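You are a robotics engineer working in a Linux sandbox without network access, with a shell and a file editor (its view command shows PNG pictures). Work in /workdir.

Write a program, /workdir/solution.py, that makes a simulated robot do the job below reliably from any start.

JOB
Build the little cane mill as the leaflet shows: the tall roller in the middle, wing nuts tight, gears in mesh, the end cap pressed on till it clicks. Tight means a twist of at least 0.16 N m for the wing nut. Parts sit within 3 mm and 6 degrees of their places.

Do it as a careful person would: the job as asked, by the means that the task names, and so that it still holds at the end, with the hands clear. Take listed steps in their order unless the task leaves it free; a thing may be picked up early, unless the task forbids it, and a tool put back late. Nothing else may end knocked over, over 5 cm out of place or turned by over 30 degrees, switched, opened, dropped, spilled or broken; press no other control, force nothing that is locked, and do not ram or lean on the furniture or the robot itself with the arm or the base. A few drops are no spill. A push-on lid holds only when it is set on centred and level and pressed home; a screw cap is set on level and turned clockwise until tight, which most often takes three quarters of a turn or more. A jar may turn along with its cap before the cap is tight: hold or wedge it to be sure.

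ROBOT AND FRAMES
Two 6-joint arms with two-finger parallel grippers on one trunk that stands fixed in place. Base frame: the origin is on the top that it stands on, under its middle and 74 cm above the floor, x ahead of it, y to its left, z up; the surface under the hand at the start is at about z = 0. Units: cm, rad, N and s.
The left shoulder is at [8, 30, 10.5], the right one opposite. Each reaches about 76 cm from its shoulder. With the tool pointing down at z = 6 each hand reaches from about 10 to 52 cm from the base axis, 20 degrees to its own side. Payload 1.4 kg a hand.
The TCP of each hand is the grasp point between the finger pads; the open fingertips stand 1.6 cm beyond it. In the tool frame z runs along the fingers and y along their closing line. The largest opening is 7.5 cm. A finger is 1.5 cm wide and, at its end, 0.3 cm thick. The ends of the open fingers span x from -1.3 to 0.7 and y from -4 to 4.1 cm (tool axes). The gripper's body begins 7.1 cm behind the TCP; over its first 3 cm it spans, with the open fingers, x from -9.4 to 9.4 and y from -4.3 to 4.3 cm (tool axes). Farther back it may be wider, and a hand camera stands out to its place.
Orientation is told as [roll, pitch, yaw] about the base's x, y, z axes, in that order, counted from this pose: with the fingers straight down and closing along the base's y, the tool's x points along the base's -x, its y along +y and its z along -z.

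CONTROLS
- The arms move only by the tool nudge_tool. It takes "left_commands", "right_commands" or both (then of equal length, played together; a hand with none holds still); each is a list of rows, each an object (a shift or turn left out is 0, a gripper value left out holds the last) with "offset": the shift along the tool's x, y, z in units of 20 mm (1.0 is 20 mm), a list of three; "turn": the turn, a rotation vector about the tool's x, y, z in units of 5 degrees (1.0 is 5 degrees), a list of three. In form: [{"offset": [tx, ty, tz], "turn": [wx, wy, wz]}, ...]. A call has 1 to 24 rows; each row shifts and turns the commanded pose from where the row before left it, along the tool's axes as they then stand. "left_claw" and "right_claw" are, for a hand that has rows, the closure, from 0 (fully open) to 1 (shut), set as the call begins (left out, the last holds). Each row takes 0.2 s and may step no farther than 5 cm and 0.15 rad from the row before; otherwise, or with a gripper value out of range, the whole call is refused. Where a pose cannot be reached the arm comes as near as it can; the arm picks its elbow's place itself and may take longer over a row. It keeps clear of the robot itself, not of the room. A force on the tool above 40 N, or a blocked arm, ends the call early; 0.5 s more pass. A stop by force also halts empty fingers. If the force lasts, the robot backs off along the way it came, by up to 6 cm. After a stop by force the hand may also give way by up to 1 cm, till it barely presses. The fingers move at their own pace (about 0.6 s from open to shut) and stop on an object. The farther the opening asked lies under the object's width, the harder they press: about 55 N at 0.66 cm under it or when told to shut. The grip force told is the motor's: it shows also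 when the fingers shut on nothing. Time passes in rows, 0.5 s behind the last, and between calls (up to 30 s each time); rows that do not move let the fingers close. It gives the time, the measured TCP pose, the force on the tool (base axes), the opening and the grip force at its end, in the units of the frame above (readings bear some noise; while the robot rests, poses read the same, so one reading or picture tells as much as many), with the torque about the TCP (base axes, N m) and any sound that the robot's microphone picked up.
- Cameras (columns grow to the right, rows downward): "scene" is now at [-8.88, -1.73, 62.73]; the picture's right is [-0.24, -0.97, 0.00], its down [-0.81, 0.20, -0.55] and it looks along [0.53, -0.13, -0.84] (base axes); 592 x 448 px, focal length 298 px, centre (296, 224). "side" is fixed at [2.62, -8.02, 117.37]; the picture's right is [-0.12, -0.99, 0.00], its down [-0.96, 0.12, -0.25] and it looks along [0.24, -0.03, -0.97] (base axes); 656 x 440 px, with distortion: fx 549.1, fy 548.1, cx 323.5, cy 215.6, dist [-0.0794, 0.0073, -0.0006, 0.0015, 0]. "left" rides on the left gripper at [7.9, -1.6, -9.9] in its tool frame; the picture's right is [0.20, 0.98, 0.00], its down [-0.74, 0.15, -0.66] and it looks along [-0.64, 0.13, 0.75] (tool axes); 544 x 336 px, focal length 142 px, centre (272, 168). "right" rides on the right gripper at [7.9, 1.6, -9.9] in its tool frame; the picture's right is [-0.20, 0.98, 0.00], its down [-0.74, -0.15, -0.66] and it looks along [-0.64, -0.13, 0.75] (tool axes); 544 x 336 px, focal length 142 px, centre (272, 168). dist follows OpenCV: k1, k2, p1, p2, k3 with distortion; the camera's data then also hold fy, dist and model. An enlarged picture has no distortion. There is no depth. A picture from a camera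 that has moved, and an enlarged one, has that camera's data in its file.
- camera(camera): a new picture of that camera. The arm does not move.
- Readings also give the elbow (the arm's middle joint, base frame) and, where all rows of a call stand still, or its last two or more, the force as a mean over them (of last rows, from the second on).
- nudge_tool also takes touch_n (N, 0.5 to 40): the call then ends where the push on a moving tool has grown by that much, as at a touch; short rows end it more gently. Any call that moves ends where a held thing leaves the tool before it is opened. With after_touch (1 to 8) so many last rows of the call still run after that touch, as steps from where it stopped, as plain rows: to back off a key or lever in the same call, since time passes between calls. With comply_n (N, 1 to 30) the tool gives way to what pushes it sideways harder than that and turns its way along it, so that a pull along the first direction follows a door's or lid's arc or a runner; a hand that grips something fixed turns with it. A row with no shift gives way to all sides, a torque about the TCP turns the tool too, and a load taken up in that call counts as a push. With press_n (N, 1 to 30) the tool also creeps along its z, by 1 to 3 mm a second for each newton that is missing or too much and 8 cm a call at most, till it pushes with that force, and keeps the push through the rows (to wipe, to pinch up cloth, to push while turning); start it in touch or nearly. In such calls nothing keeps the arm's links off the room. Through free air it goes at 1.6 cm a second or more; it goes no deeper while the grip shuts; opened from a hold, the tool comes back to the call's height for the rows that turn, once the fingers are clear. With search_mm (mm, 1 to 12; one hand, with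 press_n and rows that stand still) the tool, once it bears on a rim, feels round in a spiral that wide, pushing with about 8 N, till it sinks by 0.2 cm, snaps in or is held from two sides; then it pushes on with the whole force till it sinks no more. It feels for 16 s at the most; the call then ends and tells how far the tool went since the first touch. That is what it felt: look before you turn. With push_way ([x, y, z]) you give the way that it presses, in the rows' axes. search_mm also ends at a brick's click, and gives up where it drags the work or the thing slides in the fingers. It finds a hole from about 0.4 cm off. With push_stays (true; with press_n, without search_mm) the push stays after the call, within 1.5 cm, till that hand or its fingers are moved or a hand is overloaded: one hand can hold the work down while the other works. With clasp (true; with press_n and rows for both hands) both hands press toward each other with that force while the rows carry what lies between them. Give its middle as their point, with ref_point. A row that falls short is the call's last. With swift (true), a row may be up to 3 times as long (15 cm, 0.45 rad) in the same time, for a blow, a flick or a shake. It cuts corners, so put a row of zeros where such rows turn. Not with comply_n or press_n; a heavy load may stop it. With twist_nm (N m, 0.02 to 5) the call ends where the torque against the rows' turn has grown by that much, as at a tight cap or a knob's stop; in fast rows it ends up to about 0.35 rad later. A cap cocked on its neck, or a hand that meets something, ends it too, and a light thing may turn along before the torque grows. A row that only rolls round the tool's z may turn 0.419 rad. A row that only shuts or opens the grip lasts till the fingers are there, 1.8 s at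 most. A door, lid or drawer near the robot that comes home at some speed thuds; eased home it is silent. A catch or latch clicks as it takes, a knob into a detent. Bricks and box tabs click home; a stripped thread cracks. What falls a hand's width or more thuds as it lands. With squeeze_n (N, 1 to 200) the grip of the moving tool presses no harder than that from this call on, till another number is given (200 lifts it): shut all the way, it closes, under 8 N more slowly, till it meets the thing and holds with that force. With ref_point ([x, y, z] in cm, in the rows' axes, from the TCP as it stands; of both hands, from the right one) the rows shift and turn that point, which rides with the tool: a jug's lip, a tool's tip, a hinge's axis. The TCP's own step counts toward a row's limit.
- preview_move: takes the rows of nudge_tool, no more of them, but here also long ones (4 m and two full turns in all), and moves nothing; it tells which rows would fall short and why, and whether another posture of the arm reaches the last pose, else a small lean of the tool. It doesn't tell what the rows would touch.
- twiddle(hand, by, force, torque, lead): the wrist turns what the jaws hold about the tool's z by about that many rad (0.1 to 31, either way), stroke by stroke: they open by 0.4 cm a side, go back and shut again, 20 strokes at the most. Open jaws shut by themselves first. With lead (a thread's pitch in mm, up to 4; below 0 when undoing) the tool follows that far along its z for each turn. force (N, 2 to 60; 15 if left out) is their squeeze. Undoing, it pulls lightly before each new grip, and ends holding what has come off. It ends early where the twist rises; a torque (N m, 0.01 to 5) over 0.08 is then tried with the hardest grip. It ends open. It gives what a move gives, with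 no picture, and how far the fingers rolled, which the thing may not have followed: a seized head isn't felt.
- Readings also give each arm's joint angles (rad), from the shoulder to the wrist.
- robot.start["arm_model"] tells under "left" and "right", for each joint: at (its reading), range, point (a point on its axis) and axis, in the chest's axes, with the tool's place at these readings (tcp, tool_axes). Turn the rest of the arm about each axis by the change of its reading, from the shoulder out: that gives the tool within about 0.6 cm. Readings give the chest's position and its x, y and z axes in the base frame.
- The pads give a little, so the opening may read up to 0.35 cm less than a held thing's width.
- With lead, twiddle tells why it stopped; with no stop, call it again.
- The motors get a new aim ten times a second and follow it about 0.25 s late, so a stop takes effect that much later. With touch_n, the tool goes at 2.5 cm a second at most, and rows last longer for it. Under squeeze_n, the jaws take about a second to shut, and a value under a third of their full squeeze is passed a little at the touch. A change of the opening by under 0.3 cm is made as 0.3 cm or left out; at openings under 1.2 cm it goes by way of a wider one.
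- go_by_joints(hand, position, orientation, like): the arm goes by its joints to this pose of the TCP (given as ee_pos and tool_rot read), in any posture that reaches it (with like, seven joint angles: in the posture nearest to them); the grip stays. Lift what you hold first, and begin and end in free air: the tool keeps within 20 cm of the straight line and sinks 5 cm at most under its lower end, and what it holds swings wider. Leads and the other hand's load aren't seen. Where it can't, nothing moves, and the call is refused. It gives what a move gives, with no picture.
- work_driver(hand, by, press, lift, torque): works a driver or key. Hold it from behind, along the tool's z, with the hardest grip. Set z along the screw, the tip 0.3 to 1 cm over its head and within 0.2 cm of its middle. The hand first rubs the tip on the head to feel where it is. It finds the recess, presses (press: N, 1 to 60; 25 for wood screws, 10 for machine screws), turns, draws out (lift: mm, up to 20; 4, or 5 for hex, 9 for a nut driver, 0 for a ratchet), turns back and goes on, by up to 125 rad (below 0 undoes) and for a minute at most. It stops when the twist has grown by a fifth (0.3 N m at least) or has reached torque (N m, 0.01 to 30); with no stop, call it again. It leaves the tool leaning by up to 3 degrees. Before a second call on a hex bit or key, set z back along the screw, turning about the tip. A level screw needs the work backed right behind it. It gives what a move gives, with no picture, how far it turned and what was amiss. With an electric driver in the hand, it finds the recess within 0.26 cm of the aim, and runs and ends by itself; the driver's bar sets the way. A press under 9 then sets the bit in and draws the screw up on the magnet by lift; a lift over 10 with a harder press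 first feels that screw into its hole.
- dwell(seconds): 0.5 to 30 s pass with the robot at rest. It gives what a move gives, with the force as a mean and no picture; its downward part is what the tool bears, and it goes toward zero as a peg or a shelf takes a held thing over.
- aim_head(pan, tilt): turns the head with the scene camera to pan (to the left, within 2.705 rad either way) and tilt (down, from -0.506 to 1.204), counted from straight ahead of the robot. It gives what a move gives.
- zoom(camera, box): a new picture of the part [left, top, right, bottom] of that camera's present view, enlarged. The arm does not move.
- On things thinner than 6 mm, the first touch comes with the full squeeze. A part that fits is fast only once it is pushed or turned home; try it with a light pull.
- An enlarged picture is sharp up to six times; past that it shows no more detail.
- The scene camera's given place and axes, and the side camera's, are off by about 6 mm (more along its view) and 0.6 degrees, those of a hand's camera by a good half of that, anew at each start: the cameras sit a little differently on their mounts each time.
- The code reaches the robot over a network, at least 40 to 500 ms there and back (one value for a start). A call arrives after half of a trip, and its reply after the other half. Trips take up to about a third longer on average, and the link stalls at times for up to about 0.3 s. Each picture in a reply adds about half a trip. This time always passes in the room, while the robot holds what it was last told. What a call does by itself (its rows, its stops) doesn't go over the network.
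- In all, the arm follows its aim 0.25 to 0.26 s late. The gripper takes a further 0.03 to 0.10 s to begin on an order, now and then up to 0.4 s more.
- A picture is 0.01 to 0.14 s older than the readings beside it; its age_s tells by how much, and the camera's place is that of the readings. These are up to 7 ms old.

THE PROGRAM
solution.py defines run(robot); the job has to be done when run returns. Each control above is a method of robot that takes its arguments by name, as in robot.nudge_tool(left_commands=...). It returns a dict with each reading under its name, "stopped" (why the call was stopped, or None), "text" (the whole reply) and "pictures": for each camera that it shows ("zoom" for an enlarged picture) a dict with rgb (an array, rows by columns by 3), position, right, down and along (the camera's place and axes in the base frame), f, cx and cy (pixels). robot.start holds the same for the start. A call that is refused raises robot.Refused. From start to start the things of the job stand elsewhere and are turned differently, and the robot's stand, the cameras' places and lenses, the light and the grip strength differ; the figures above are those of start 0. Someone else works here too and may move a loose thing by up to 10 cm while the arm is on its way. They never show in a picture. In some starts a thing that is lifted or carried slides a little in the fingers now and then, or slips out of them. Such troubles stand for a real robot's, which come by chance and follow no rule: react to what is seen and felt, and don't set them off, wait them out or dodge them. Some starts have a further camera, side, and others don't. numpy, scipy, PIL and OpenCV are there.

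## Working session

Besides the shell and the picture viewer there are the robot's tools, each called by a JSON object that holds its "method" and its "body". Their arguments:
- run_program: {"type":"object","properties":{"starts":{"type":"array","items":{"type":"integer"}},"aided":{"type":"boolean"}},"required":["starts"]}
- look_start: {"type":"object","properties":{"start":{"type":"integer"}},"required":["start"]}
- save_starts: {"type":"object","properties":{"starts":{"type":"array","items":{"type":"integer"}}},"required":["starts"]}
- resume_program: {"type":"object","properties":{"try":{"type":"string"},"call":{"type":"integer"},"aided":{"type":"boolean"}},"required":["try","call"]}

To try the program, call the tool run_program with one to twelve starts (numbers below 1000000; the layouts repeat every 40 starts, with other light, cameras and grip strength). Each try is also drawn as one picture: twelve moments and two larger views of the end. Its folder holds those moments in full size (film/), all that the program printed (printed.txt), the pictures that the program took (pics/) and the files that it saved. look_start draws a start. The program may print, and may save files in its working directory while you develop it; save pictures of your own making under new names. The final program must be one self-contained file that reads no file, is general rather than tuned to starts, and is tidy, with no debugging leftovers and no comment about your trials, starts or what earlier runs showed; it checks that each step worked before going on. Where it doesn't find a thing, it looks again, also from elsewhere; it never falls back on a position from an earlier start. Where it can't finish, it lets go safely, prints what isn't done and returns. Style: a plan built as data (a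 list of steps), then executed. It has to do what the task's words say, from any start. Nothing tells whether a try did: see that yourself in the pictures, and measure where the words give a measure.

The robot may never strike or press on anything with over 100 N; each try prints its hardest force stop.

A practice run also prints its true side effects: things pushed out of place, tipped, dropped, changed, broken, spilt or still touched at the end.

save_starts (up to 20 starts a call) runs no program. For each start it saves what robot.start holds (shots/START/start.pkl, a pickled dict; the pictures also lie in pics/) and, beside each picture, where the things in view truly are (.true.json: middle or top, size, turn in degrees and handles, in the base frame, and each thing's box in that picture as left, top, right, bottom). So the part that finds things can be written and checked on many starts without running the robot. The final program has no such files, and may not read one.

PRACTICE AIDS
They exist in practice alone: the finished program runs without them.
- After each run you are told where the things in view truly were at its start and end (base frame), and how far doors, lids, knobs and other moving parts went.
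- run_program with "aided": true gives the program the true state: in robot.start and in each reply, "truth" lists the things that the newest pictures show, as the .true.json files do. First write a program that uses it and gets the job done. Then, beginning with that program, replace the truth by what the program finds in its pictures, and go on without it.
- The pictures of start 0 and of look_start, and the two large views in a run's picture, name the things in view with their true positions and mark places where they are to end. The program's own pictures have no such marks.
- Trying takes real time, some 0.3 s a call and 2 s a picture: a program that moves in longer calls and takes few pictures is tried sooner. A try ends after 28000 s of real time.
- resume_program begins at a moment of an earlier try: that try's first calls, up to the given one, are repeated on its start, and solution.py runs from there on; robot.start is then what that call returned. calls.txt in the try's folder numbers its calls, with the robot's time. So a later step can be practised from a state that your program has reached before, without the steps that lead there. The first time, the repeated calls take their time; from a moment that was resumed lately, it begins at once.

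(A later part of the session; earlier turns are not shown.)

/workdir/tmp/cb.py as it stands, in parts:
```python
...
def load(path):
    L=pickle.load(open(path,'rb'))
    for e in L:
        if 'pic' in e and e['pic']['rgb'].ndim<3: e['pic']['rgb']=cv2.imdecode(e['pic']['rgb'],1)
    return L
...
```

{"method": "run_program", "body": {"starts": [254,247,250,256,248,252,257,245,218,224,234,235], "aided": true}}

```text
start 254: the program ran to its end; ended at 12 s after 14 calls; force stops 0; side effects: none; picture: runs/054_start254/film.png
truly, at the start (base frame, cm): bronze bush middle [34.0, 29.5, 2.4], turned -46.0 degrees; side roller middle [57.0, 23.8, 2.8], turned -107.0 degrees; iron gear middle [42.9, -31.8, 2.4], turned 122.0 degrees; bronze bush middle [14.5, -8.8, 1.2], turned 40.0 degrees; king roller middle [46.5, 8.0, 8.9], turned -90.0 degrees; iron gear middle [46.5, -41.0, 2.4], turned -90.0 degrees; bronze bush middle [22.3, 14.6, 2.4], turned -172.0 degrees; side roller middle [50.9, 16.1, 7.1], turned 129.0 degrees; iron gear middle [43.6, -49.3, 2.4], turned 147.0 degrees; spacer tube middle [27.0, 16.0, 5.0], turned -90.0 degrees; spacer tube middle [27.0, 8.0, 5.0], turned -90.0 degrees; bridge plate middle [47.5, -12.0, 2.5], turned -90.0 degrees; mill crank middle [36.5, -40.7, 4.7], turned -90.0 degrees; wing nut middle [20.6, -36.8, 2.3], turned 70.0 degrees; wing nut middle [18.7, -44.0, 1.3], turned -38.0 degrees; end cap middle [30.2, -57.4, 0.8], turned -156.0 degrees
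truly, at the end (base frame, cm): bronze bush middle [34.0, 29.5, 2.4], turned -46.0 degrees; side roller middle [57.0, 23.8, 2.8], turned -107.0 degrees; iron gear middle [42.9, -31.8, 2.4], turned 122.0 degrees; bronze bush middle [14.5, -8.8, 1.2], turned 40.0 degrees; king roller middle [46.5, 8.0, 8.9], turned -90.0 degrees; iron gear middle [46.5, -41.0, 2.4], turned -90.0 degrees; bronze bush middle [22.3, 14.6, 2.4], turned -172.0 degrees; side roller middle [50.9, 16.1, 7.1], turned 129.0 degrees; iron gear middle [43.6, -49.3, 2.4], turned 147.0 degrees; spacer tube middle [27.0, 16.0, 5.0], turned -90.0 degrees; spacer tube middle [27.0, 8.0, 5.0], turned -90.0 degrees; bridge plate middle [47.5, -12.0, 2.5], turned -90.0 degrees; mill crank middle [36.5, -40.7, 4.7], turned -90.0 degrees; wing nut middle [20.6, -36.8, 2.3], turned 70.0 degrees; wing nut middle [18.7, -44.0, 1.3], turned -38.0 degrees; end cap middle [30.2, -57.4, 0.8], turned -156.0 degrees

start 247: the program ran to its end; ended at 11 s after 14 calls; force stops 0; side effects: none; picture: runs/054_start247/film.png
truly, at the start (base frame, cm): bronze bush middle [41.3, 36.1, 2.4], turned 177.0 degrees; side roller middle [51.9, 39.2, 7.1], turned 34.0 degrees; iron gear middle [46.5, -22.0, 2.4], turned -90.0 degrees; bronze bush middle [17.4, 12.9, 1.2], turned 131.0 degrees; king roller middle [46.5, 18.0, 8.9], turned -90.0 degrees; iron gear middle [46.7, -36.5, 2.4], turned 18.0 degrees; bronze bush middle [31.7, 19.1, 2.4], turned -173.0 degrees; side roller middle [62.5, 22.8, 2.3], turned -92.0 degrees; iron gear middle [43.2, -47.5, 2.0], turned -171.0 degrees; spacer tube middle [27.0, 26.0, 5.0], turned -90.0 degrees; spacer tube middle [27.0, 18.0, 5.0], turned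 -90.0 degrees; bridge plate middle [47.5, -2.0, 2.5], turned -90.0 degrees; mill crank middle [37.4, -32.7, 4.7], turned 86.0 degrees; wing nut middle [29.6, -24.2, 2.3], turned 77.0 degrees; wing nut middle [20.4, -43.3, 2.3], turned 104.0 degrees; end cap middle [25.0, -40.6, 2.0], turned -122.0 degrees
truly, at the end (base frame, cm): bronze bush middle [41.3, 36.1, 2.4], turned 177.0 degrees; side roller middle [51.9, 39.2, 7.1], turned 34.0 degrees; iron gear middle [46.5, -22.0, 2.4], turned -90.0 degrees; bronze bush middle [17.4, 12.9, 1.2], turned 131.0 degrees; king roller middle [46.5, 18.0, 8.9], turned -90.0 degrees; iron gear middle [46.7, -36.5, 2.4], turned 18.0 degrees; bronze bush middle [31.7, 19.1, 2.4], turned -173.0 degrees; side roller middle [62.5, 22.8, 2.3], turned -92.0 degrees; iron gear middle [43.2, -47.5, 2.0], turned -171.0 degrees; spacer tube middle [27.0, 26.0, 5.0], turned -90.0 degrees; spacer tube middle [27.0, 18.0, 5.0], turned -90.0 degrees; bridge plate middle [47.5, -2.0, 2.5], turned -90.0 degrees; mill crank middle [37.4, -32.7, 4.7], turned 86.0 degrees; wing nut middle [29.6, -24.2, 2.3], turned 77.0 degrees; wing nut middle [20.4, -43.3, 2.3], turned 104.0 degrees; end cap middle [25.0, -40.6, 2.0], turned -122.0 degrees

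start 250: the program ran to its end; ended at 16 s after 14 calls; force stops 0; side effects: none; picture: runs/054_start250/film.png
truly, at the start (base frame, cm): bronze bush middle [35.2, 31.6, 2.4], turned 25.0 degrees; side roller middle [44.7, 31.3, 7.1], turned -119.0 degrees; iron gear middle [46.5, -32.0, 2.4], turned -90.0 degrees; bronze bush middle [31.3, 23.2, 2.4], turned 146.0 degrees; king roller middle [46.5, 8.0, 8.9], turned -90.0 degrees; iron gear middle [44.4, -42.4, 2.4], turned 14.0 degrees; bronze bush middle [33.2, 5.1, 2.4], turned -42.0 degrees; side roller middle [57.0, 21.0, 2.8], turned 95.0 degrees; iron gear middle [48.3, -55.2, 2.4], turned -104.0 degrees; spacer tube middle [27.0, 16.0, 5.0], turned -90.0 degrees; spacer tube middle [27.0, 8.0, 5.0], turned -90.0 degrees; bridge plate middle [47.5, -12.0, 2.5], turned -90.0 degrees; mill crank middle [36.5, -40.7, 4.7], turned -90.0 degrees; wing nut middle [18.8, -16.9, 1.5], turned 0.0 degrees; wing nut middle [30.7, -53.1, 2.3], turned -135.0 degrees; end cap middle [22.5, -47.1, 2.0], turned 118.0 degrees
truly, at the end (base frame, cm): bronze bush middle [35.2, 31.6, 2.4], turned 25.0 degrees; side roller middle [44.7, 31.3, 7.1], turned -119.0 degrees; iron gear middle [46.5, -32.0, 2.4], turned -90.0 degrees; bronze bush middle [31.3, 23.2, 2.4], turned 146.0 degrees; king roller middle [46.5, 8.0, 8.9], turned -90.0 degrees; iron gear middle [44.4, -42.4, 2.4], turned 14.0 degrees; bronze bush middle [33.2, 5.1, 2.4], turned -42.0 degrees; side roller middle [57.0, 21.0, 2.8], turned 95.0 degrees; iron gear middle [48.3, -55.2, 2.4], turned -104.0 degrees; spacer tube middle [27.0, 16.0, 5.0], turned -90.0 degrees; spacer tube middle [27.0, 8.0, 5.0], turned -90.0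 degrees; bridge plate middle [47.5, -12.0, 2.5], turned -90.0 degrees; mill crank middle [36.5, -40.7, 4.7], turned -90.0 degrees; wing nut middle [18.8, -16.9, 1.5], turned 0.0 degrees; wing nut middle [30.7, -53.1, 2.3], turned -135.0 degrees; end cap middle [22.5, -47.1, 2.0], turned 118.0 degrees

start 256: the program ran to its end; ended at 10 s after 14 calls; force stops 0; side effects: none; picture: runs/054_start256/film.png
truly, at the start (base frame, cm): bronze bush middle [33.8, 39.4, 2.4], turned 153.0 degrees; side roller middle [35.0, 35.7, 3.5], turned 92.0 degrees; iron gear middle [43.5, -33.9, 2.4], turned 150.0 degrees; bronze bush middle [23.2, 33.9, 2.4], turned 19.0 degrees; king roller middle [63.2, 34.1, 2.3], turned 90.0 degrees; iron gear middle [32.6, -47.9, 1.9], turned 162.0 degrees; bronze bush middle [18.1, 1.9, 1.2], turned 109.0 degrees; side roller middle [53.7, 25.4, 5.9], turned -19.0 degrees; iron gear middle [44.8, -49.6, 1.2], turned 47.0 degrees; spacer tube middle [27.0, 26.0, 5.0], turned -90.0 degrees; spacer tube middle [27.0, 18.0, 5.0], turned -90.0 degrees; bridge plate middle [47.5, -2.0, 2.5], turned -90.0 degrees; mill crank middle [36.5, -30.7, 4.7], turned -90.0 degrees; wing nut middle [22.6, -19.5, 2.3], turned 149.0 degrees; wing nut middle [21.7, -43.2, 2.3], turned -65.0 degrees; end cap middle [28.0, -31.6, 2.0], turned -83.0 degrees
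truly, at the end (base frame, cm): bronze bush middle [33.8, 39.4, 2.4], turned 153.0 degrees; side roller middle [35.0, 35.7, 3.5], turned 92.0 degrees; iron gear middle [43.5, -33.9, 2.4], turned 150.0 degrees; bronze bush middle [23.2, 33.9, 2.4], turned 19.0 degrees; king roller middle [63.2, 34.1, 2.3], turned 90.0 degrees; iron gear middle [32.6, -47.9, 1.9], turned 162.0 degrees; bronze bush middle [18.1, 1.9, 1.2], turned 109.0 degrees; side roller middle [53.7, 25.4, 5.9], turned -19.0 degrees; iron gear middle [44.8, -49.6, 1.2], turned 47.0 degrees; spacer tube middle [27.0, 26.0, 5.0], turned -90.0 degrees; spacer tube middle [27.0, 18.0, 5.0], turned -90.0 degrees; bridge plate middle [47.5, -2.0, 2.5], turned -90.0 degrees; mill crank middle [36.5, -30.7, 4.7], turned -90.0 degrees; wing nut middle [22.6, -19.5, 2.3], turned 149.0 degrees; wing nut middle [21.7, -43.2, 2.3], turned -65.0 degrees; end cap middle [28.0, -31.6, 2.0], turned -83.0 degrees

start 248: the program ran to its end; ended at 12 s after 14 calls; force stops 0; side effects: none; picture: runs/054_start248/film.png
truly, at the start (base frame, cm): bronze bush middle [45.6, 33.6, 1.2], turned 20.0 degrees; side roller middle [52.7, 23.1, 7.1], turned -117.0 degrees; iron gear middle [44.1, -30.9, 2.4], turned -48.0 degrees; bronze bush middle [21.9, 15.3, 2.4], turned -156.0 degrees; king roller middle [46.5, 8.0, 8.9], turned -90.0 degrees; iron gear middle [46.5, -41.0, 2.4], turned -90.0 degrees; bronze bush middle [39.5, 21.1, 2.4], turned -91.0 degrees; side roller middle [47.6, 14.2, 7.1], turned -79.0 degrees; iron gear middle [44.0, -52.5, 2.4], turned -68.0 degrees; spacer tube middle [27.0, 16.0, 5.0], turned -90.0 degrees; spacer tube middle [27.0, 8.0, 5.0], turned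 -90.0 degrees; bridge plate middle [47.5, -12.0, 2.5], turned -90.0 degrees; mill crank middle [36.5, -40.7, 4.7], turned -90.0 degrees; wing nut middle [20.1, -36.8, 2.3], turned -156.0 degrees; wing nut middle [18.8, -49.3, 1.5], turned 5.0 degrees; end cap middle [30.8, -55.0, 2.0], turned -128.0 degrees
truly, at the end (base frame, cm): bronze bush middle [45.6, 33.6, 1.2], turned 20.0 degrees; side roller middle [52.7, 23.1, 7.1], turned -117.0 degrees; iron gear middle [44.1, -30.9, 2.4], turned -48.0 degrees; bronze bush middle [21.9, 15.3, 2.4], turned -156.0 degrees; king roller middle [46.5, 8.0, 8.9], turned -90.0 degrees; iron gear middle [46.5, -41.0, 2.4], turned -90.0 degrees; bronze bush middle [39.5, 21.1, 2.4], turned -91.0 degrees; side roller middle [47.6, 14.2, 7.1], turned -79.0 degrees; iron gear middle [44.0, -52.5, 2.4], turned -68.0 degrees; spacer tube middle [27.0, 16.0, 5.0], turned -90.0 degrees; spacer tube middle [27.0, 8.0, 5.0], turned -90.0 degrees; bridge plate middle [47.5, -12.0, 2.5], turned -90.0 degrees; mill crank middle [36.5, -40.7, 4.7], turned -90.0 degrees; wing nut middle [20.1, -36.8, 2.3], turned -156.0 degrees; wing nut middle [18.8, -49.3, 1.5], turned 5.0 degrees; end cap middle [30.8, -55.0, 2.0], turned -128.0 degrees

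start 252: the program ran to its end; ended at 10 s after 14 calls; force stops 0; side effects: none; picture: runs/054_start252/film.png
truly, at the start (base frame, cm): bronze bush middle [42.2, 37.4, 2.4], turned 11.0 degrees; side roller middle [52.6, 51.5, 2.3], turned 0.0 degrees; iron gear middle [47.8, -23.1, 2.4], turned 115.0 degrees; bronze bush middle [22.5, 33.2, 2.4], turned 130.0 degrees; king roller middle [46.5, 18.0, 8.9], turned -90.0 degrees; iron gear middle [38.1, -42.7, 2.4], turned 34.0 degrees; bronze bush middle [32.1, 16.4, 2.4], turned -12.0 degrees; side roller middle [51.3, 29.0, 7.1], turned 48.0 degrees; iron gear middle [46.5, -40.0, 2.4], turned -90.0 degrees; spacer tube middle [27.0, 26.0, 5.0], turned -90.0 degrees; spacer tube middle [27.0, 18.0, 5.0], turned -90.0 degrees; bridge plate middle [47.5, -2.0, 2.5], turned -90.0 degrees; mill crank middle [35.2, -25.2, 4.7], turned -115.0 degrees; wing nut middle [18.6, -18.7, 1.3], turned 174.0 degrees; wing nut middle [24.4, -29.8, 2.3], turned -168.0 degrees; end cap middle [29.2, -40.0, 2.0], turned 165.0 degrees
truly, at the end (base frame, cm): bronze bush middle [42.2, 37.4, 2.4], turned 11.0 degrees; side roller middle [52.6, 51.5, 2.3], turned 0.0 degrees; iron gear middle [47.8, -23.1, 2.4], turned 115.0 degrees; bronze bush middle [22.5, 33.2, 2.4], turned 130.0 degrees; king roller middle [46.5, 18.0, 8.9], turned -90.0 degrees; iron gear middle [38.1, -42.7, 2.4], turned 34.0 degrees; bronze bush middle [32.1, 16.4, 2.4], turned -12.0 degrees; side roller middle [51.3, 29.0, 7.1], turned 48.0 degrees; iron gear middle [46.5, -40.0, 2.4], turned -90.0 degrees; spacer tube middle [27.0, 26.0, 5.0], turned -90.0 degrees; spacer tube middle [27.0, 18.0, 5.0], turned -90.0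 degrees; bridge plate middle [47.5, -2.0, 2.5], turned -90.0 degrees; mill crank middle [35.2, -25.2, 4.7], turned -115.0 degrees; wing nut middle [18.6, -18.7, 1.3], turned 174.0 degrees; wing nut middle [24.4, -29.8, 2.3], turned -168.0 degrees; end cap middle [29.2, -40.0, 2.0], turned 165.0 degrees

start 257: the program ran to its end; ended at 9 s after 14 calls; force stops 0; side effects: none; picture: runs/054_start257/film.png
truly, at the start (base frame, cm): bronze bush middle [37.8, 37.9, 1.2], turned 150.0 degrees; side roller middle [42.3, 39.7, 2.3], turned 157.0 degrees; iron gear middle [37.9, -35.4, 2.4], turned 2.0 degrees; bronze bush middle [34.7, 23.2, 2.4], turned -113.0 degrees; king roller middle [46.5, 8.0, 8.9], turned -90.0 degrees; iron gear middle [48.3, -59.7, 1.2], turned 51.0 degrees; bronze bush middle [32.4, 3.7, 2.4], turned 87.0 degrees; side roller middle [52.4, 8.7, 3.5], turned 32.0 degrees; iron gear middle [46.5, -50.0, 2.4], turned -90.0 degrees; spacer tube middle [27.0, 16.0, 5.0], turned -90.0 degrees; spacer tube middle [27.0, 8.0, 5.0], turned -90.0 degrees; bridge plate middle [47.5, -12.0, 2.5], turned -90.0 degrees; mill crank middle [36.7, -53.6, 4.4], turned -70.0 degrees; wing nut middle [29.2, -35.7, 2.3], turned 119.0 degrees; wing nut middle [21.8, -52.0, 2.3], turned -32.0 degrees; end cap middle [23.8, -39.2, 2.0], turned 127.0 degrees
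truly, at the end (base frame, cm): bronze bush middle [37.8, 37.9, 1.2], turned 150.0 degrees; side roller middle [42.3, 39.7, 2.3], turned 157.0 degrees; iron gear middle [37.9, -35.4, 2.4], turned 2.0 degrees; bronze bush middle [34.7, 23.2, 2.4], turned -113.0 degrees; king roller middle [46.5, 8.0, 8.9], turned -90.0 degrees; iron gear middle [48.3, -59.7, 1.2], turned 51.0 degrees; bronze bush middle [32.4, 3.7, 2.4], turned 87.0 degrees; side roller middle [52.4, 8.7, 3.5], turned 32.0 degrees; iron gear middle [46.5, -50.0, 2.4], turned -90.0 degrees; spacer tube middle [27.0, 16.0, 5.0], turned -90.0 degrees; spacer tube middle [27.0, 8.0, 5.0], turned -90.0 degrees; bridge plate middle [47.5, -12.0, 2.5], turned -90.0 degrees; mill crank middle [36.7, -53.6, 4.4], turned -70.0 degrees; wing nut middle [29.2, -35.7, 2.3], turned 119.0 degrees; wing nut middle [21.8, -52.0, 2.3], turned -32.0 degrees; end cap middle [23.8, -39.2, 2.0], turned 127.0 degrees

start 245: the program ran to its end; ended at 9 s after 14 calls; force stops 0; side effects: none; picture: runs/054_start245/film.png
truly, at the start (base frame, cm): bronze bush middle [35.1, 28.0, 2.4], turned -100.0 degrees; side roller middle [51.7, 27.0, 7.1], turned -35.0 degrees; iron gear middle [48.0, -30.3, 2.4], turned -99.0 degrees; bronze bush middle [19.0, -5.6, 1.2], turned -169.0 degrees; king roller middle [46.5, 8.0, 8.9], turned -90.0 degrees; iron gear middle [45.7, -38.8, 2.4], turned -61.0 degrees; bronze bush middle [37.3, 19.2, 2.4], turned -107.0 degrees; side roller middle [57.2, 15.2, 2.8], turned 56.0 degrees; iron gear middle [43.8, -50.4, 2.4], turned 57.0 degrees; spacer tube middle [27.0, 16.0, 5.0], turned -90.0 degrees; spacer tube middle [27.0, 8.0, 5.0], turned -90.0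 degrees; bridge plate middle [47.5, -12.0, 2.5], turned -90.0 degrees; mill crank middle [36.5, -40.7, 4.7], turned -90.0 degrees; wing nut middle [17.0, -12.4, 0.8], turned -75.0 degrees; wing nut middle [21.9, -40.7, 2.3], turned -124.0 degrees; end cap middle [16.6, -48.2, 0.8], turned 19.0 degrees
truly, at the end (base frame, cm): bronze bush middle [35.1, 28.0, 2.4], turned -100.0 degrees; side roller middle [51.7, 27.0, 7.1], turned -35.0 degrees; iron gear middle [48.0, -30.3, 2.4], turned -99.0 degrees; bronze bush middle [19.0, -5.6, 1.2], turned -169.0 degrees; king roller middle [46.5, 8.0, 8.9], turned -90.0 degrees; iron gear middle [45.7, -38.8, 2.4], turned -61.0 degrees; bronze bush middle [37.3, 19.2, 2.4], turned -107.0 degrees; side roller middle [57.2, 15.2, 2.8], turned 56.0 degrees; iron gear middle [43.8, -50.4, 2.4], turned 57.0 degrees; spacer tube middle [27.0, 16.0, 5.0], turned -90.0 degrees; spacer tube middle [27.0, 8.0, 5.0], turned -90.0 degrees; bridge plate middle [47.5, -12.0, 2.5], turned -90.0 degrees; mill crank middle [36.5, -40.7, 4.7], turned -90.0 degrees; wing nut middle [17.0, -12.4, 0.8], turned -75.0 degrees; wing nut middle [21.9, -40.7, 2.3], turned -124.0 degrees; end cap middle [16.6, -48.2, 0.8], turned 19.0 degrees

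start 218: the program ran to its end; ended at 10 s after 14 calls; force stops 0; side effects: none; picture: runs/054_start218/film.png
truly, at the start (base frame, cm): bronze bush middle [31.9, 43.2, 1.2], turned -165.0 degrees; side roller middle [53.7, 28.5, 5.9], turned -61.0 degrees; iron gear middle [44.7, -29.4, 2.4], turned 146.0 degrees; bronze bush middle [13.1, 10.0, 1.2], turned 13.0 degrees; king roller middle [57.7, 23.8, 2.5], turned 112.0 degrees; iron gear middle [38.1, -44.3, 2.4], turned 85.0 degrees; bronze bush middle [21.3, 33.9, 2.4], turned -131.0 degrees; side roller middle [46.5, 27.0, 7.2], turned -90.0 degrees; iron gear middle [46.5, -40.0, 2.4], turned -90.0 degrees; spacer tube middle [27.0, 26.0, 5.0], turned -90.0 degrees; spacer tube middle [27.0, 18.0, 5.0], turned -90.0 degrees; bridge plate middle [47.5, -2.0, 2.5], turned -90.0 degrees; mill crank middle [32.9, -25.2, 4.7], turned 62.0 degrees; wing nut middle [17.9, -23.0, 1.1], turned -1.0 degrees; wing nut middle [21.1, -41.8, 2.3], turned 75.0 degrees; end cap middle [25.9, -47.8, 0.8], turned -107.0 degrees
truly, at the end (base frame, cm): bronze bush middle [31.9, 43.2, 1.2], turned -165.0 degrees; side roller middle [53.7, 28.5, 5.9], turned -61.0 degrees; iron gear middle [44.7, -29.4, 2.4], turned 146.0 degrees; bronze bush middle [13.1, 10.0, 1.2], turned 13.0 degrees; king roller middle [57.7, 23.8, 2.5], turned 112.0 degrees; iron gear middle [38.1, -44.3, 2.4], turned 85.0 degrees; bronze bush middle [21.3, 33.9, 2.4], turned -131.0 degrees; side roller middle [46.5, 27.0, 7.2], turned -90.0 degrees; iron gear middle [46.5, -40.0, 2.4], turned -90.0 degrees; spacer tube middle [27.0, 26.0, 5.0], turned -90.0 degrees; spacer tube middle [27.0, 18.0, 5.0], turned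 -90.0 degrees; bridge plate middle [47.5, -2.0, 2.5], turned -90.0 degrees; mill crank middle [32.9, -25.2, 4.7], turned 62.0 degrees; wing nut middle [17.9, -23.0, 1.1], turned -1.0 degrees; wing nut middle [21.1, -41.8, 2.3], turned 75.0 degrees; end cap middle [25.9, -47.8, 0.8], turned -107.0 degrees

start 224: the program ran to its end; ended at 11 s after 14 calls; force stops 0; side effects: none; picture: runs/054_start224/film.png
truly, at the start (base frame, cm): bronze bush middle [40.2, 29.5, 2.4], turned 1.0 degrees; side roller middle [38.0, 18.6, 3.5], turned -18.0 degrees; iron gear middle [48.5, -42.7, 2.4], turned 12.0 degrees; bronze bush middle [33.5, 4.5, 2.4], turned 162.0 degrees; king roller middle [46.5, 8.0, 8.9], turned -90.0 degrees; iron gear middle [36.0, -45.1, 2.4], turned 145.0 degrees; bronze bush middle [33.7, 17.5, 2.4], turned 87.0 degrees; side roller middle [61.7, 14.5, 2.3], turned -88.0 degrees; iron gear middle [37.6, -58.5, 1.8], turned -67.0 degrees; spacer tube middle [27.0, 16.0, 5.0], turned -90.0 degrees; spacer tube middle [27.0, 8.0, 5.0], turned -90.0 degrees; bridge plate middle [47.5, -12.0, 2.5], turned -90.0 degrees; mill crank middle [33.6, -30.9, 4.7], turned 25.0 degrees; wing nut middle [18.2, -35.3, 1.1], turned -137.0 degrees; wing nut middle [24.2, -47.1, 2.3], turned -154.0 degrees; end cap middle [22.4, -42.0, 2.0], turned 124.0 degrees
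truly, at the end (base frame, cm): bronze bush middle [40.2, 29.5, 2.4], turned 1.0 degrees; side roller middle [38.0, 18.6, 3.5], turned -18.0 degrees; iron gear middle [48.5, -42.7, 2.4], turned 12.0 degrees; bronze bush middle [33.5, 4.5, 2.4], turned 162.0 degrees; king roller middle [46.5, 8.0, 8.9], turned -90.0 degrees; iron gear middle [36.0, -45.1, 2.4], turned 145.0 degrees; bronze bush middle [33.7, 17.5, 2.4], turned 87.0 degrees; side roller middle [61.7, 14.5, 2.3], turned -88.0 degrees; iron gear middle [37.6, -58.5, 1.8], turned -67.0 degrees; spacer tube middle [27.0, 16.0, 5.0], turned -90.0 degrees; spacer tube middle [27.0, 8.0, 5.0], turned -90.0 degrees; bridge plate middle [47.5, -12.0, 2.5], turned -90.0 degrees; mill crank middle [33.6, -30.9, 4.7], turned 25.0 degrees; wing nut middle [18.2, -35.3, 1.1], turned -137.0 degrees; wing nut middle [24.2, -47.1, 2.3], turned -154.0 degrees; end cap middle [22.4, -42.0, 2.0], turned 124.0 degrees

start 234: the program ran to its end; ended at 11 s after 14 calls; force stops 0; side effects: none; picture: runs/054_start234/film.png
truly, at the start (base frame, cm): bronze bush middle [29.1, 34.1, 2.4], turned -49.0 degrees; side roller middle [41.9, 35.5, 7.1], turned 97.0 degrees; iron gear middle [41.5, -27.0, 2.4], turned -90.0 degrees; bronze bush middle [36.6, 29.6, 2.4], turned 38.0 degrees; king roller middle [41.5, 13.0, 8.9], turned -90.0 degrees; iron gear middle [43.5, -40.5, 2.4], turned 157.0 degrees; bronze bush middle [27.8, 10.6, 2.4], turned 170.0 degrees; side roller middle [47.4, 22.7, 7.1], turned -147.0 degrees; iron gear middle [34.3, -49.2, 2.4], turned 61.0 degrees; spacer tube middle [22.0, 21.0, 5.0], turned -90.0 degrees; spacer tube middle [22.0, 13.0, 5.0], turned -90.0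 degrees; bridge plate middle [42.5, -7.0, 2.5], turned -90.0 degrees; mill crank middle [38.8, -33.4, 4.7], turned -1.0 degrees; wing nut middle [13.1, -20.5, 1.1], turned 54.0 degrees; wing nut middle [11.9, -42.1, 0.9], turned 84.0 degrees; end cap middle [21.6, -46.7, 2.0], turned 145.0 degrees
truly, at the end (base frame, cm): bronze bush middle [29.1, 34.1, 2.4], turned -49.0 degrees; side roller middle [41.9, 35.5, 7.1], turned 97.0 degrees; iron gear middle [41.5, -27.0, 2.4], turned -90.0 degrees; bronze bush middle [36.6, 29.6, 2.4], turned 38.0 degrees; king roller middle [41.5, 13.0, 8.9], turned -90.0 degrees; iron gear middle [43.5, -40.5, 2.4], turned 157.0 degrees; bronze bush middle [27.8, 10.6, 2.4], turned 170.0 degrees; side roller middle [47.4, 22.7, 7.1], turned -147.0 degrees; iron gear middle [34.3, -49.2, 2.4], turned 61.0 degrees; spacer tube middle [22.0, 21.0, 5.0], turned -90.0 degrees; spacer tube middle [22.0, 13.0, 5.0], turned -90.0 degrees; bridge plate middle [42.5, -7.0, 2.5], turned -90.0 degrees; mill crank middle [38.8, -33.4, 4.7], turned -1.0 degrees; wing nut middle [13.1, -20.5, 1.1], turned 54.0 degrees; wing nut middle [11.9, -42.1, 0.9], turned 84.0 degrees; end cap middle [21.6, -46.7, 2.0], turned 145.0 degrees

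start 235: the program ran to its end; ended at 11 s after 14 calls; force stops 0; side effects: none; picture: runs/054_start235/film.png
truly, at the start (base frame, cm): bronze bush middle [28.9, 42.9, 1.2], turned 61.0 degrees; side roller middle [48.7, 30.8, 5.9], turned -155.0 degrees; iron gear middle [38.3, -36.8, 2.4], turned 116.0 degrees; bronze bush middle [12.5, 19.9, 1.2], turned 73.0 degrees; king roller middle [45.8, 10.4, 8.8], turned 0.0 degrees; iron gear middle [31.8, -50.6, 2.4], turned 13.0 degrees; bronze bush middle [26.4, 26.9, 2.4], turned -107.0 degrees; side roller middle [46.9, 21.4, 7.1], turned -59.0 degrees; iron gear middle [41.6, -52.9, 1.9], turned -151.0 degrees; spacer tube middle [22.0, 21.0, 5.0], turned -90.0 degrees; spacer tube middle [22.0, 13.0, 5.0], turned -90.0 degrees; bridge plate middle [42.5, -7.0, 2.5], turned -90.0 degrees; mill crank middle [31.5, -35.7, 4.7], turned -90.0 degrees; wing nut middle [15.5, -29.6, 2.3], turned -116.0 degrees; wing nut middle [19.0, -38.3, 2.3], turned -111.0 degrees; end cap middle [22.9, -52.6, 0.8], turned -88.0 degrees
truly, at the end (base frame, cm): bronze bush middle [28.9, 42.9, 1.2], turned 61.0 degrees; side roller middle [48.7, 30.8, 5.9], turned -155.0 degrees; iron gear middle [38.3, -36.8, 2.4], turned 116.0 degrees; bronze bush middle [12.5, 19.9, 1.2], turned 73.0 degrees; king roller middle [45.8, 10.4, 8.8], turned 0.0 degrees; iron gear middle [31.8, -50.6, 2.4], turned 13.0 degrees; bronze bush middle [26.4, 26.9, 2.4], turned -107.0 degrees; side roller middle [46.9, 21.4, 7.1], turned -59.0 degrees; iron gear middle [41.6, -52.9, 1.9], turned -151.0 degrees; spacer tube middle [22.0, 21.0, 5.0], turned -90.0 degrees; spacer tube middle [22.0, 13.0, 5.0], turned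 -90.0 degrees; bridge plate middle [42.5, -7.0, 2.5], turned -90.0 degrees; mill crank middle [31.5, -35.7, 4.7], turned -90.0 degrees; wing nut middle [15.5, -29.6, 2.3], turned -116.0 degrees; wing nut middle [19.0, -38.3, 2.3], turned -111.0 degrees; end cap middle [22.9, -52.6, 0.8], turned -88.0 degrees
```

```bash
cd /workdir && export OMP_NUM_THREADS=1 OPENBLAS_NUM_THREADS=1 && python3 -c "
import pickle,cv2,numpy as np,glob
np.set_printoptions(precision=2,suppress=True)
for f in sorted(glob.glob('runs/054_*/fing.pkl')):
    d=pickle.load(open(f,'rb')); print(f[5:17],d[0]['mount'][:3,3],d[1]['mount'][:3,3],d[1]['mount'][:3,2],'%.1f %.1f'%(d[0]['pic']['f'],d[1]['pic']['f']),[e['op'] for e in d])
d=pickle.load(open('runs/054_start248/fing.pkl','rb'))
ims=[cv2.resize(((e['pic']['rgb'][...,::-1]/255.)**0.6*255).astype(np.uint8),None,fx=1.5,fy=1.5,interpolation=cv2.INTER_CUBIC) for e in d]
cv2.imwrite('tmp/m.jpg',np.vstack([np.hstack(ims[i:i+2]) for i in (0,2,4)]))
"
```

```text
054_start218 [ 7.83 -1.59 -9.92] [ 7.91  1.73 -9.79] [-0.64 -0.13  0.75] 454.7 454.7 [7.49, 7.49, 3.99, 3.99, 0.99, 0.99]
054_start224 [ 7.93 -1.67 -9.93] [ 7.82  1.66 -9.83] [-0.64 -0.13  0.75] 454.7 454.7 [7.5, 7.5, 3.99, 3.99, 1.01, 1.01]
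054_start234 [ 7.82 -1.67 -9.94] [ 7.85  1.76 -9.75] [-0.64 -0.13  0.75] 454.7 454.7 [7.51, 7.51, 4.0, 4.0, 0.99, 0.99]
054_start235 [ 7.99 -1.62 -9.93] [ 7.91  1.56 -9.81] [-0.64 -0.13  0.75] 454.7 454.7 [7.5, 7.5, 4.0, 4.0, 0.99, 0.99]
054_start245 [ 7.92 -1.7  -9.95] [ 7.81  1.64 -9.83] [-0.64 -0.13  0.76] 454.7 454.7 [7.5, 7.5, 4.0, 4.0, 0.99, 0.99]
054_start247 [ 7.8  -1.63 -9.92] [ 7.9   1.72 -9.8 ] [-0.64 -0.13  0.75] 454.7 454.7 [7.5, 7.5, 4.0, 4.0, 0.99, 0.99]
054_start248 [ 7.93 -1.57 -9.93] [ 8.    1.57 -9.75] [-0.64 -0.13  0.75] 454.7 454.7 [7.5, 7.5, 4.0, 4.0, 1.0, 1.0]
054_start250 [ 7.94 -1.6  -9.91] [ 7.97  1.57 -9.81] [-0.64 -0.13  0.75] 454.7 454.7 [7.49, 7.49, 4.0, 4.0, 0.99, 0.99]
054_start252 [ 7.86 -1.74 -9.91] [ 7.79  1.67 -9.76] [-0.64 -0.13  0.75] 454.7 454.7 [7.5, 7.5, 4.0, 4.0, 0.99, 0.99]
054_start254 [ 7.96 -1.62 -9.95] [ 7.94  1.53 -9.8 ] [-0.64 -0.14  0.75] 454.7 454.7 [7.5, 7.5, 3.99, 3.99, 0.99, 0.99]
054_start256 [ 7.95 -1.63 -9.95] [ 7.93  1.59 -9.79] [-0.64 -0.13  0.75] 454.7 454.7 [7.5, 7.5, 4.0, 4.0, 0.99, 0.99]
054_start257 [ 7.94 -1.64 -9.96] [ 7.85  1.55 -9.84] [-0.64 -0.13  0.75] 454.7 454.7 [7.5, 7.5, 4.01, 4.01, 1.01, 1.01]
```

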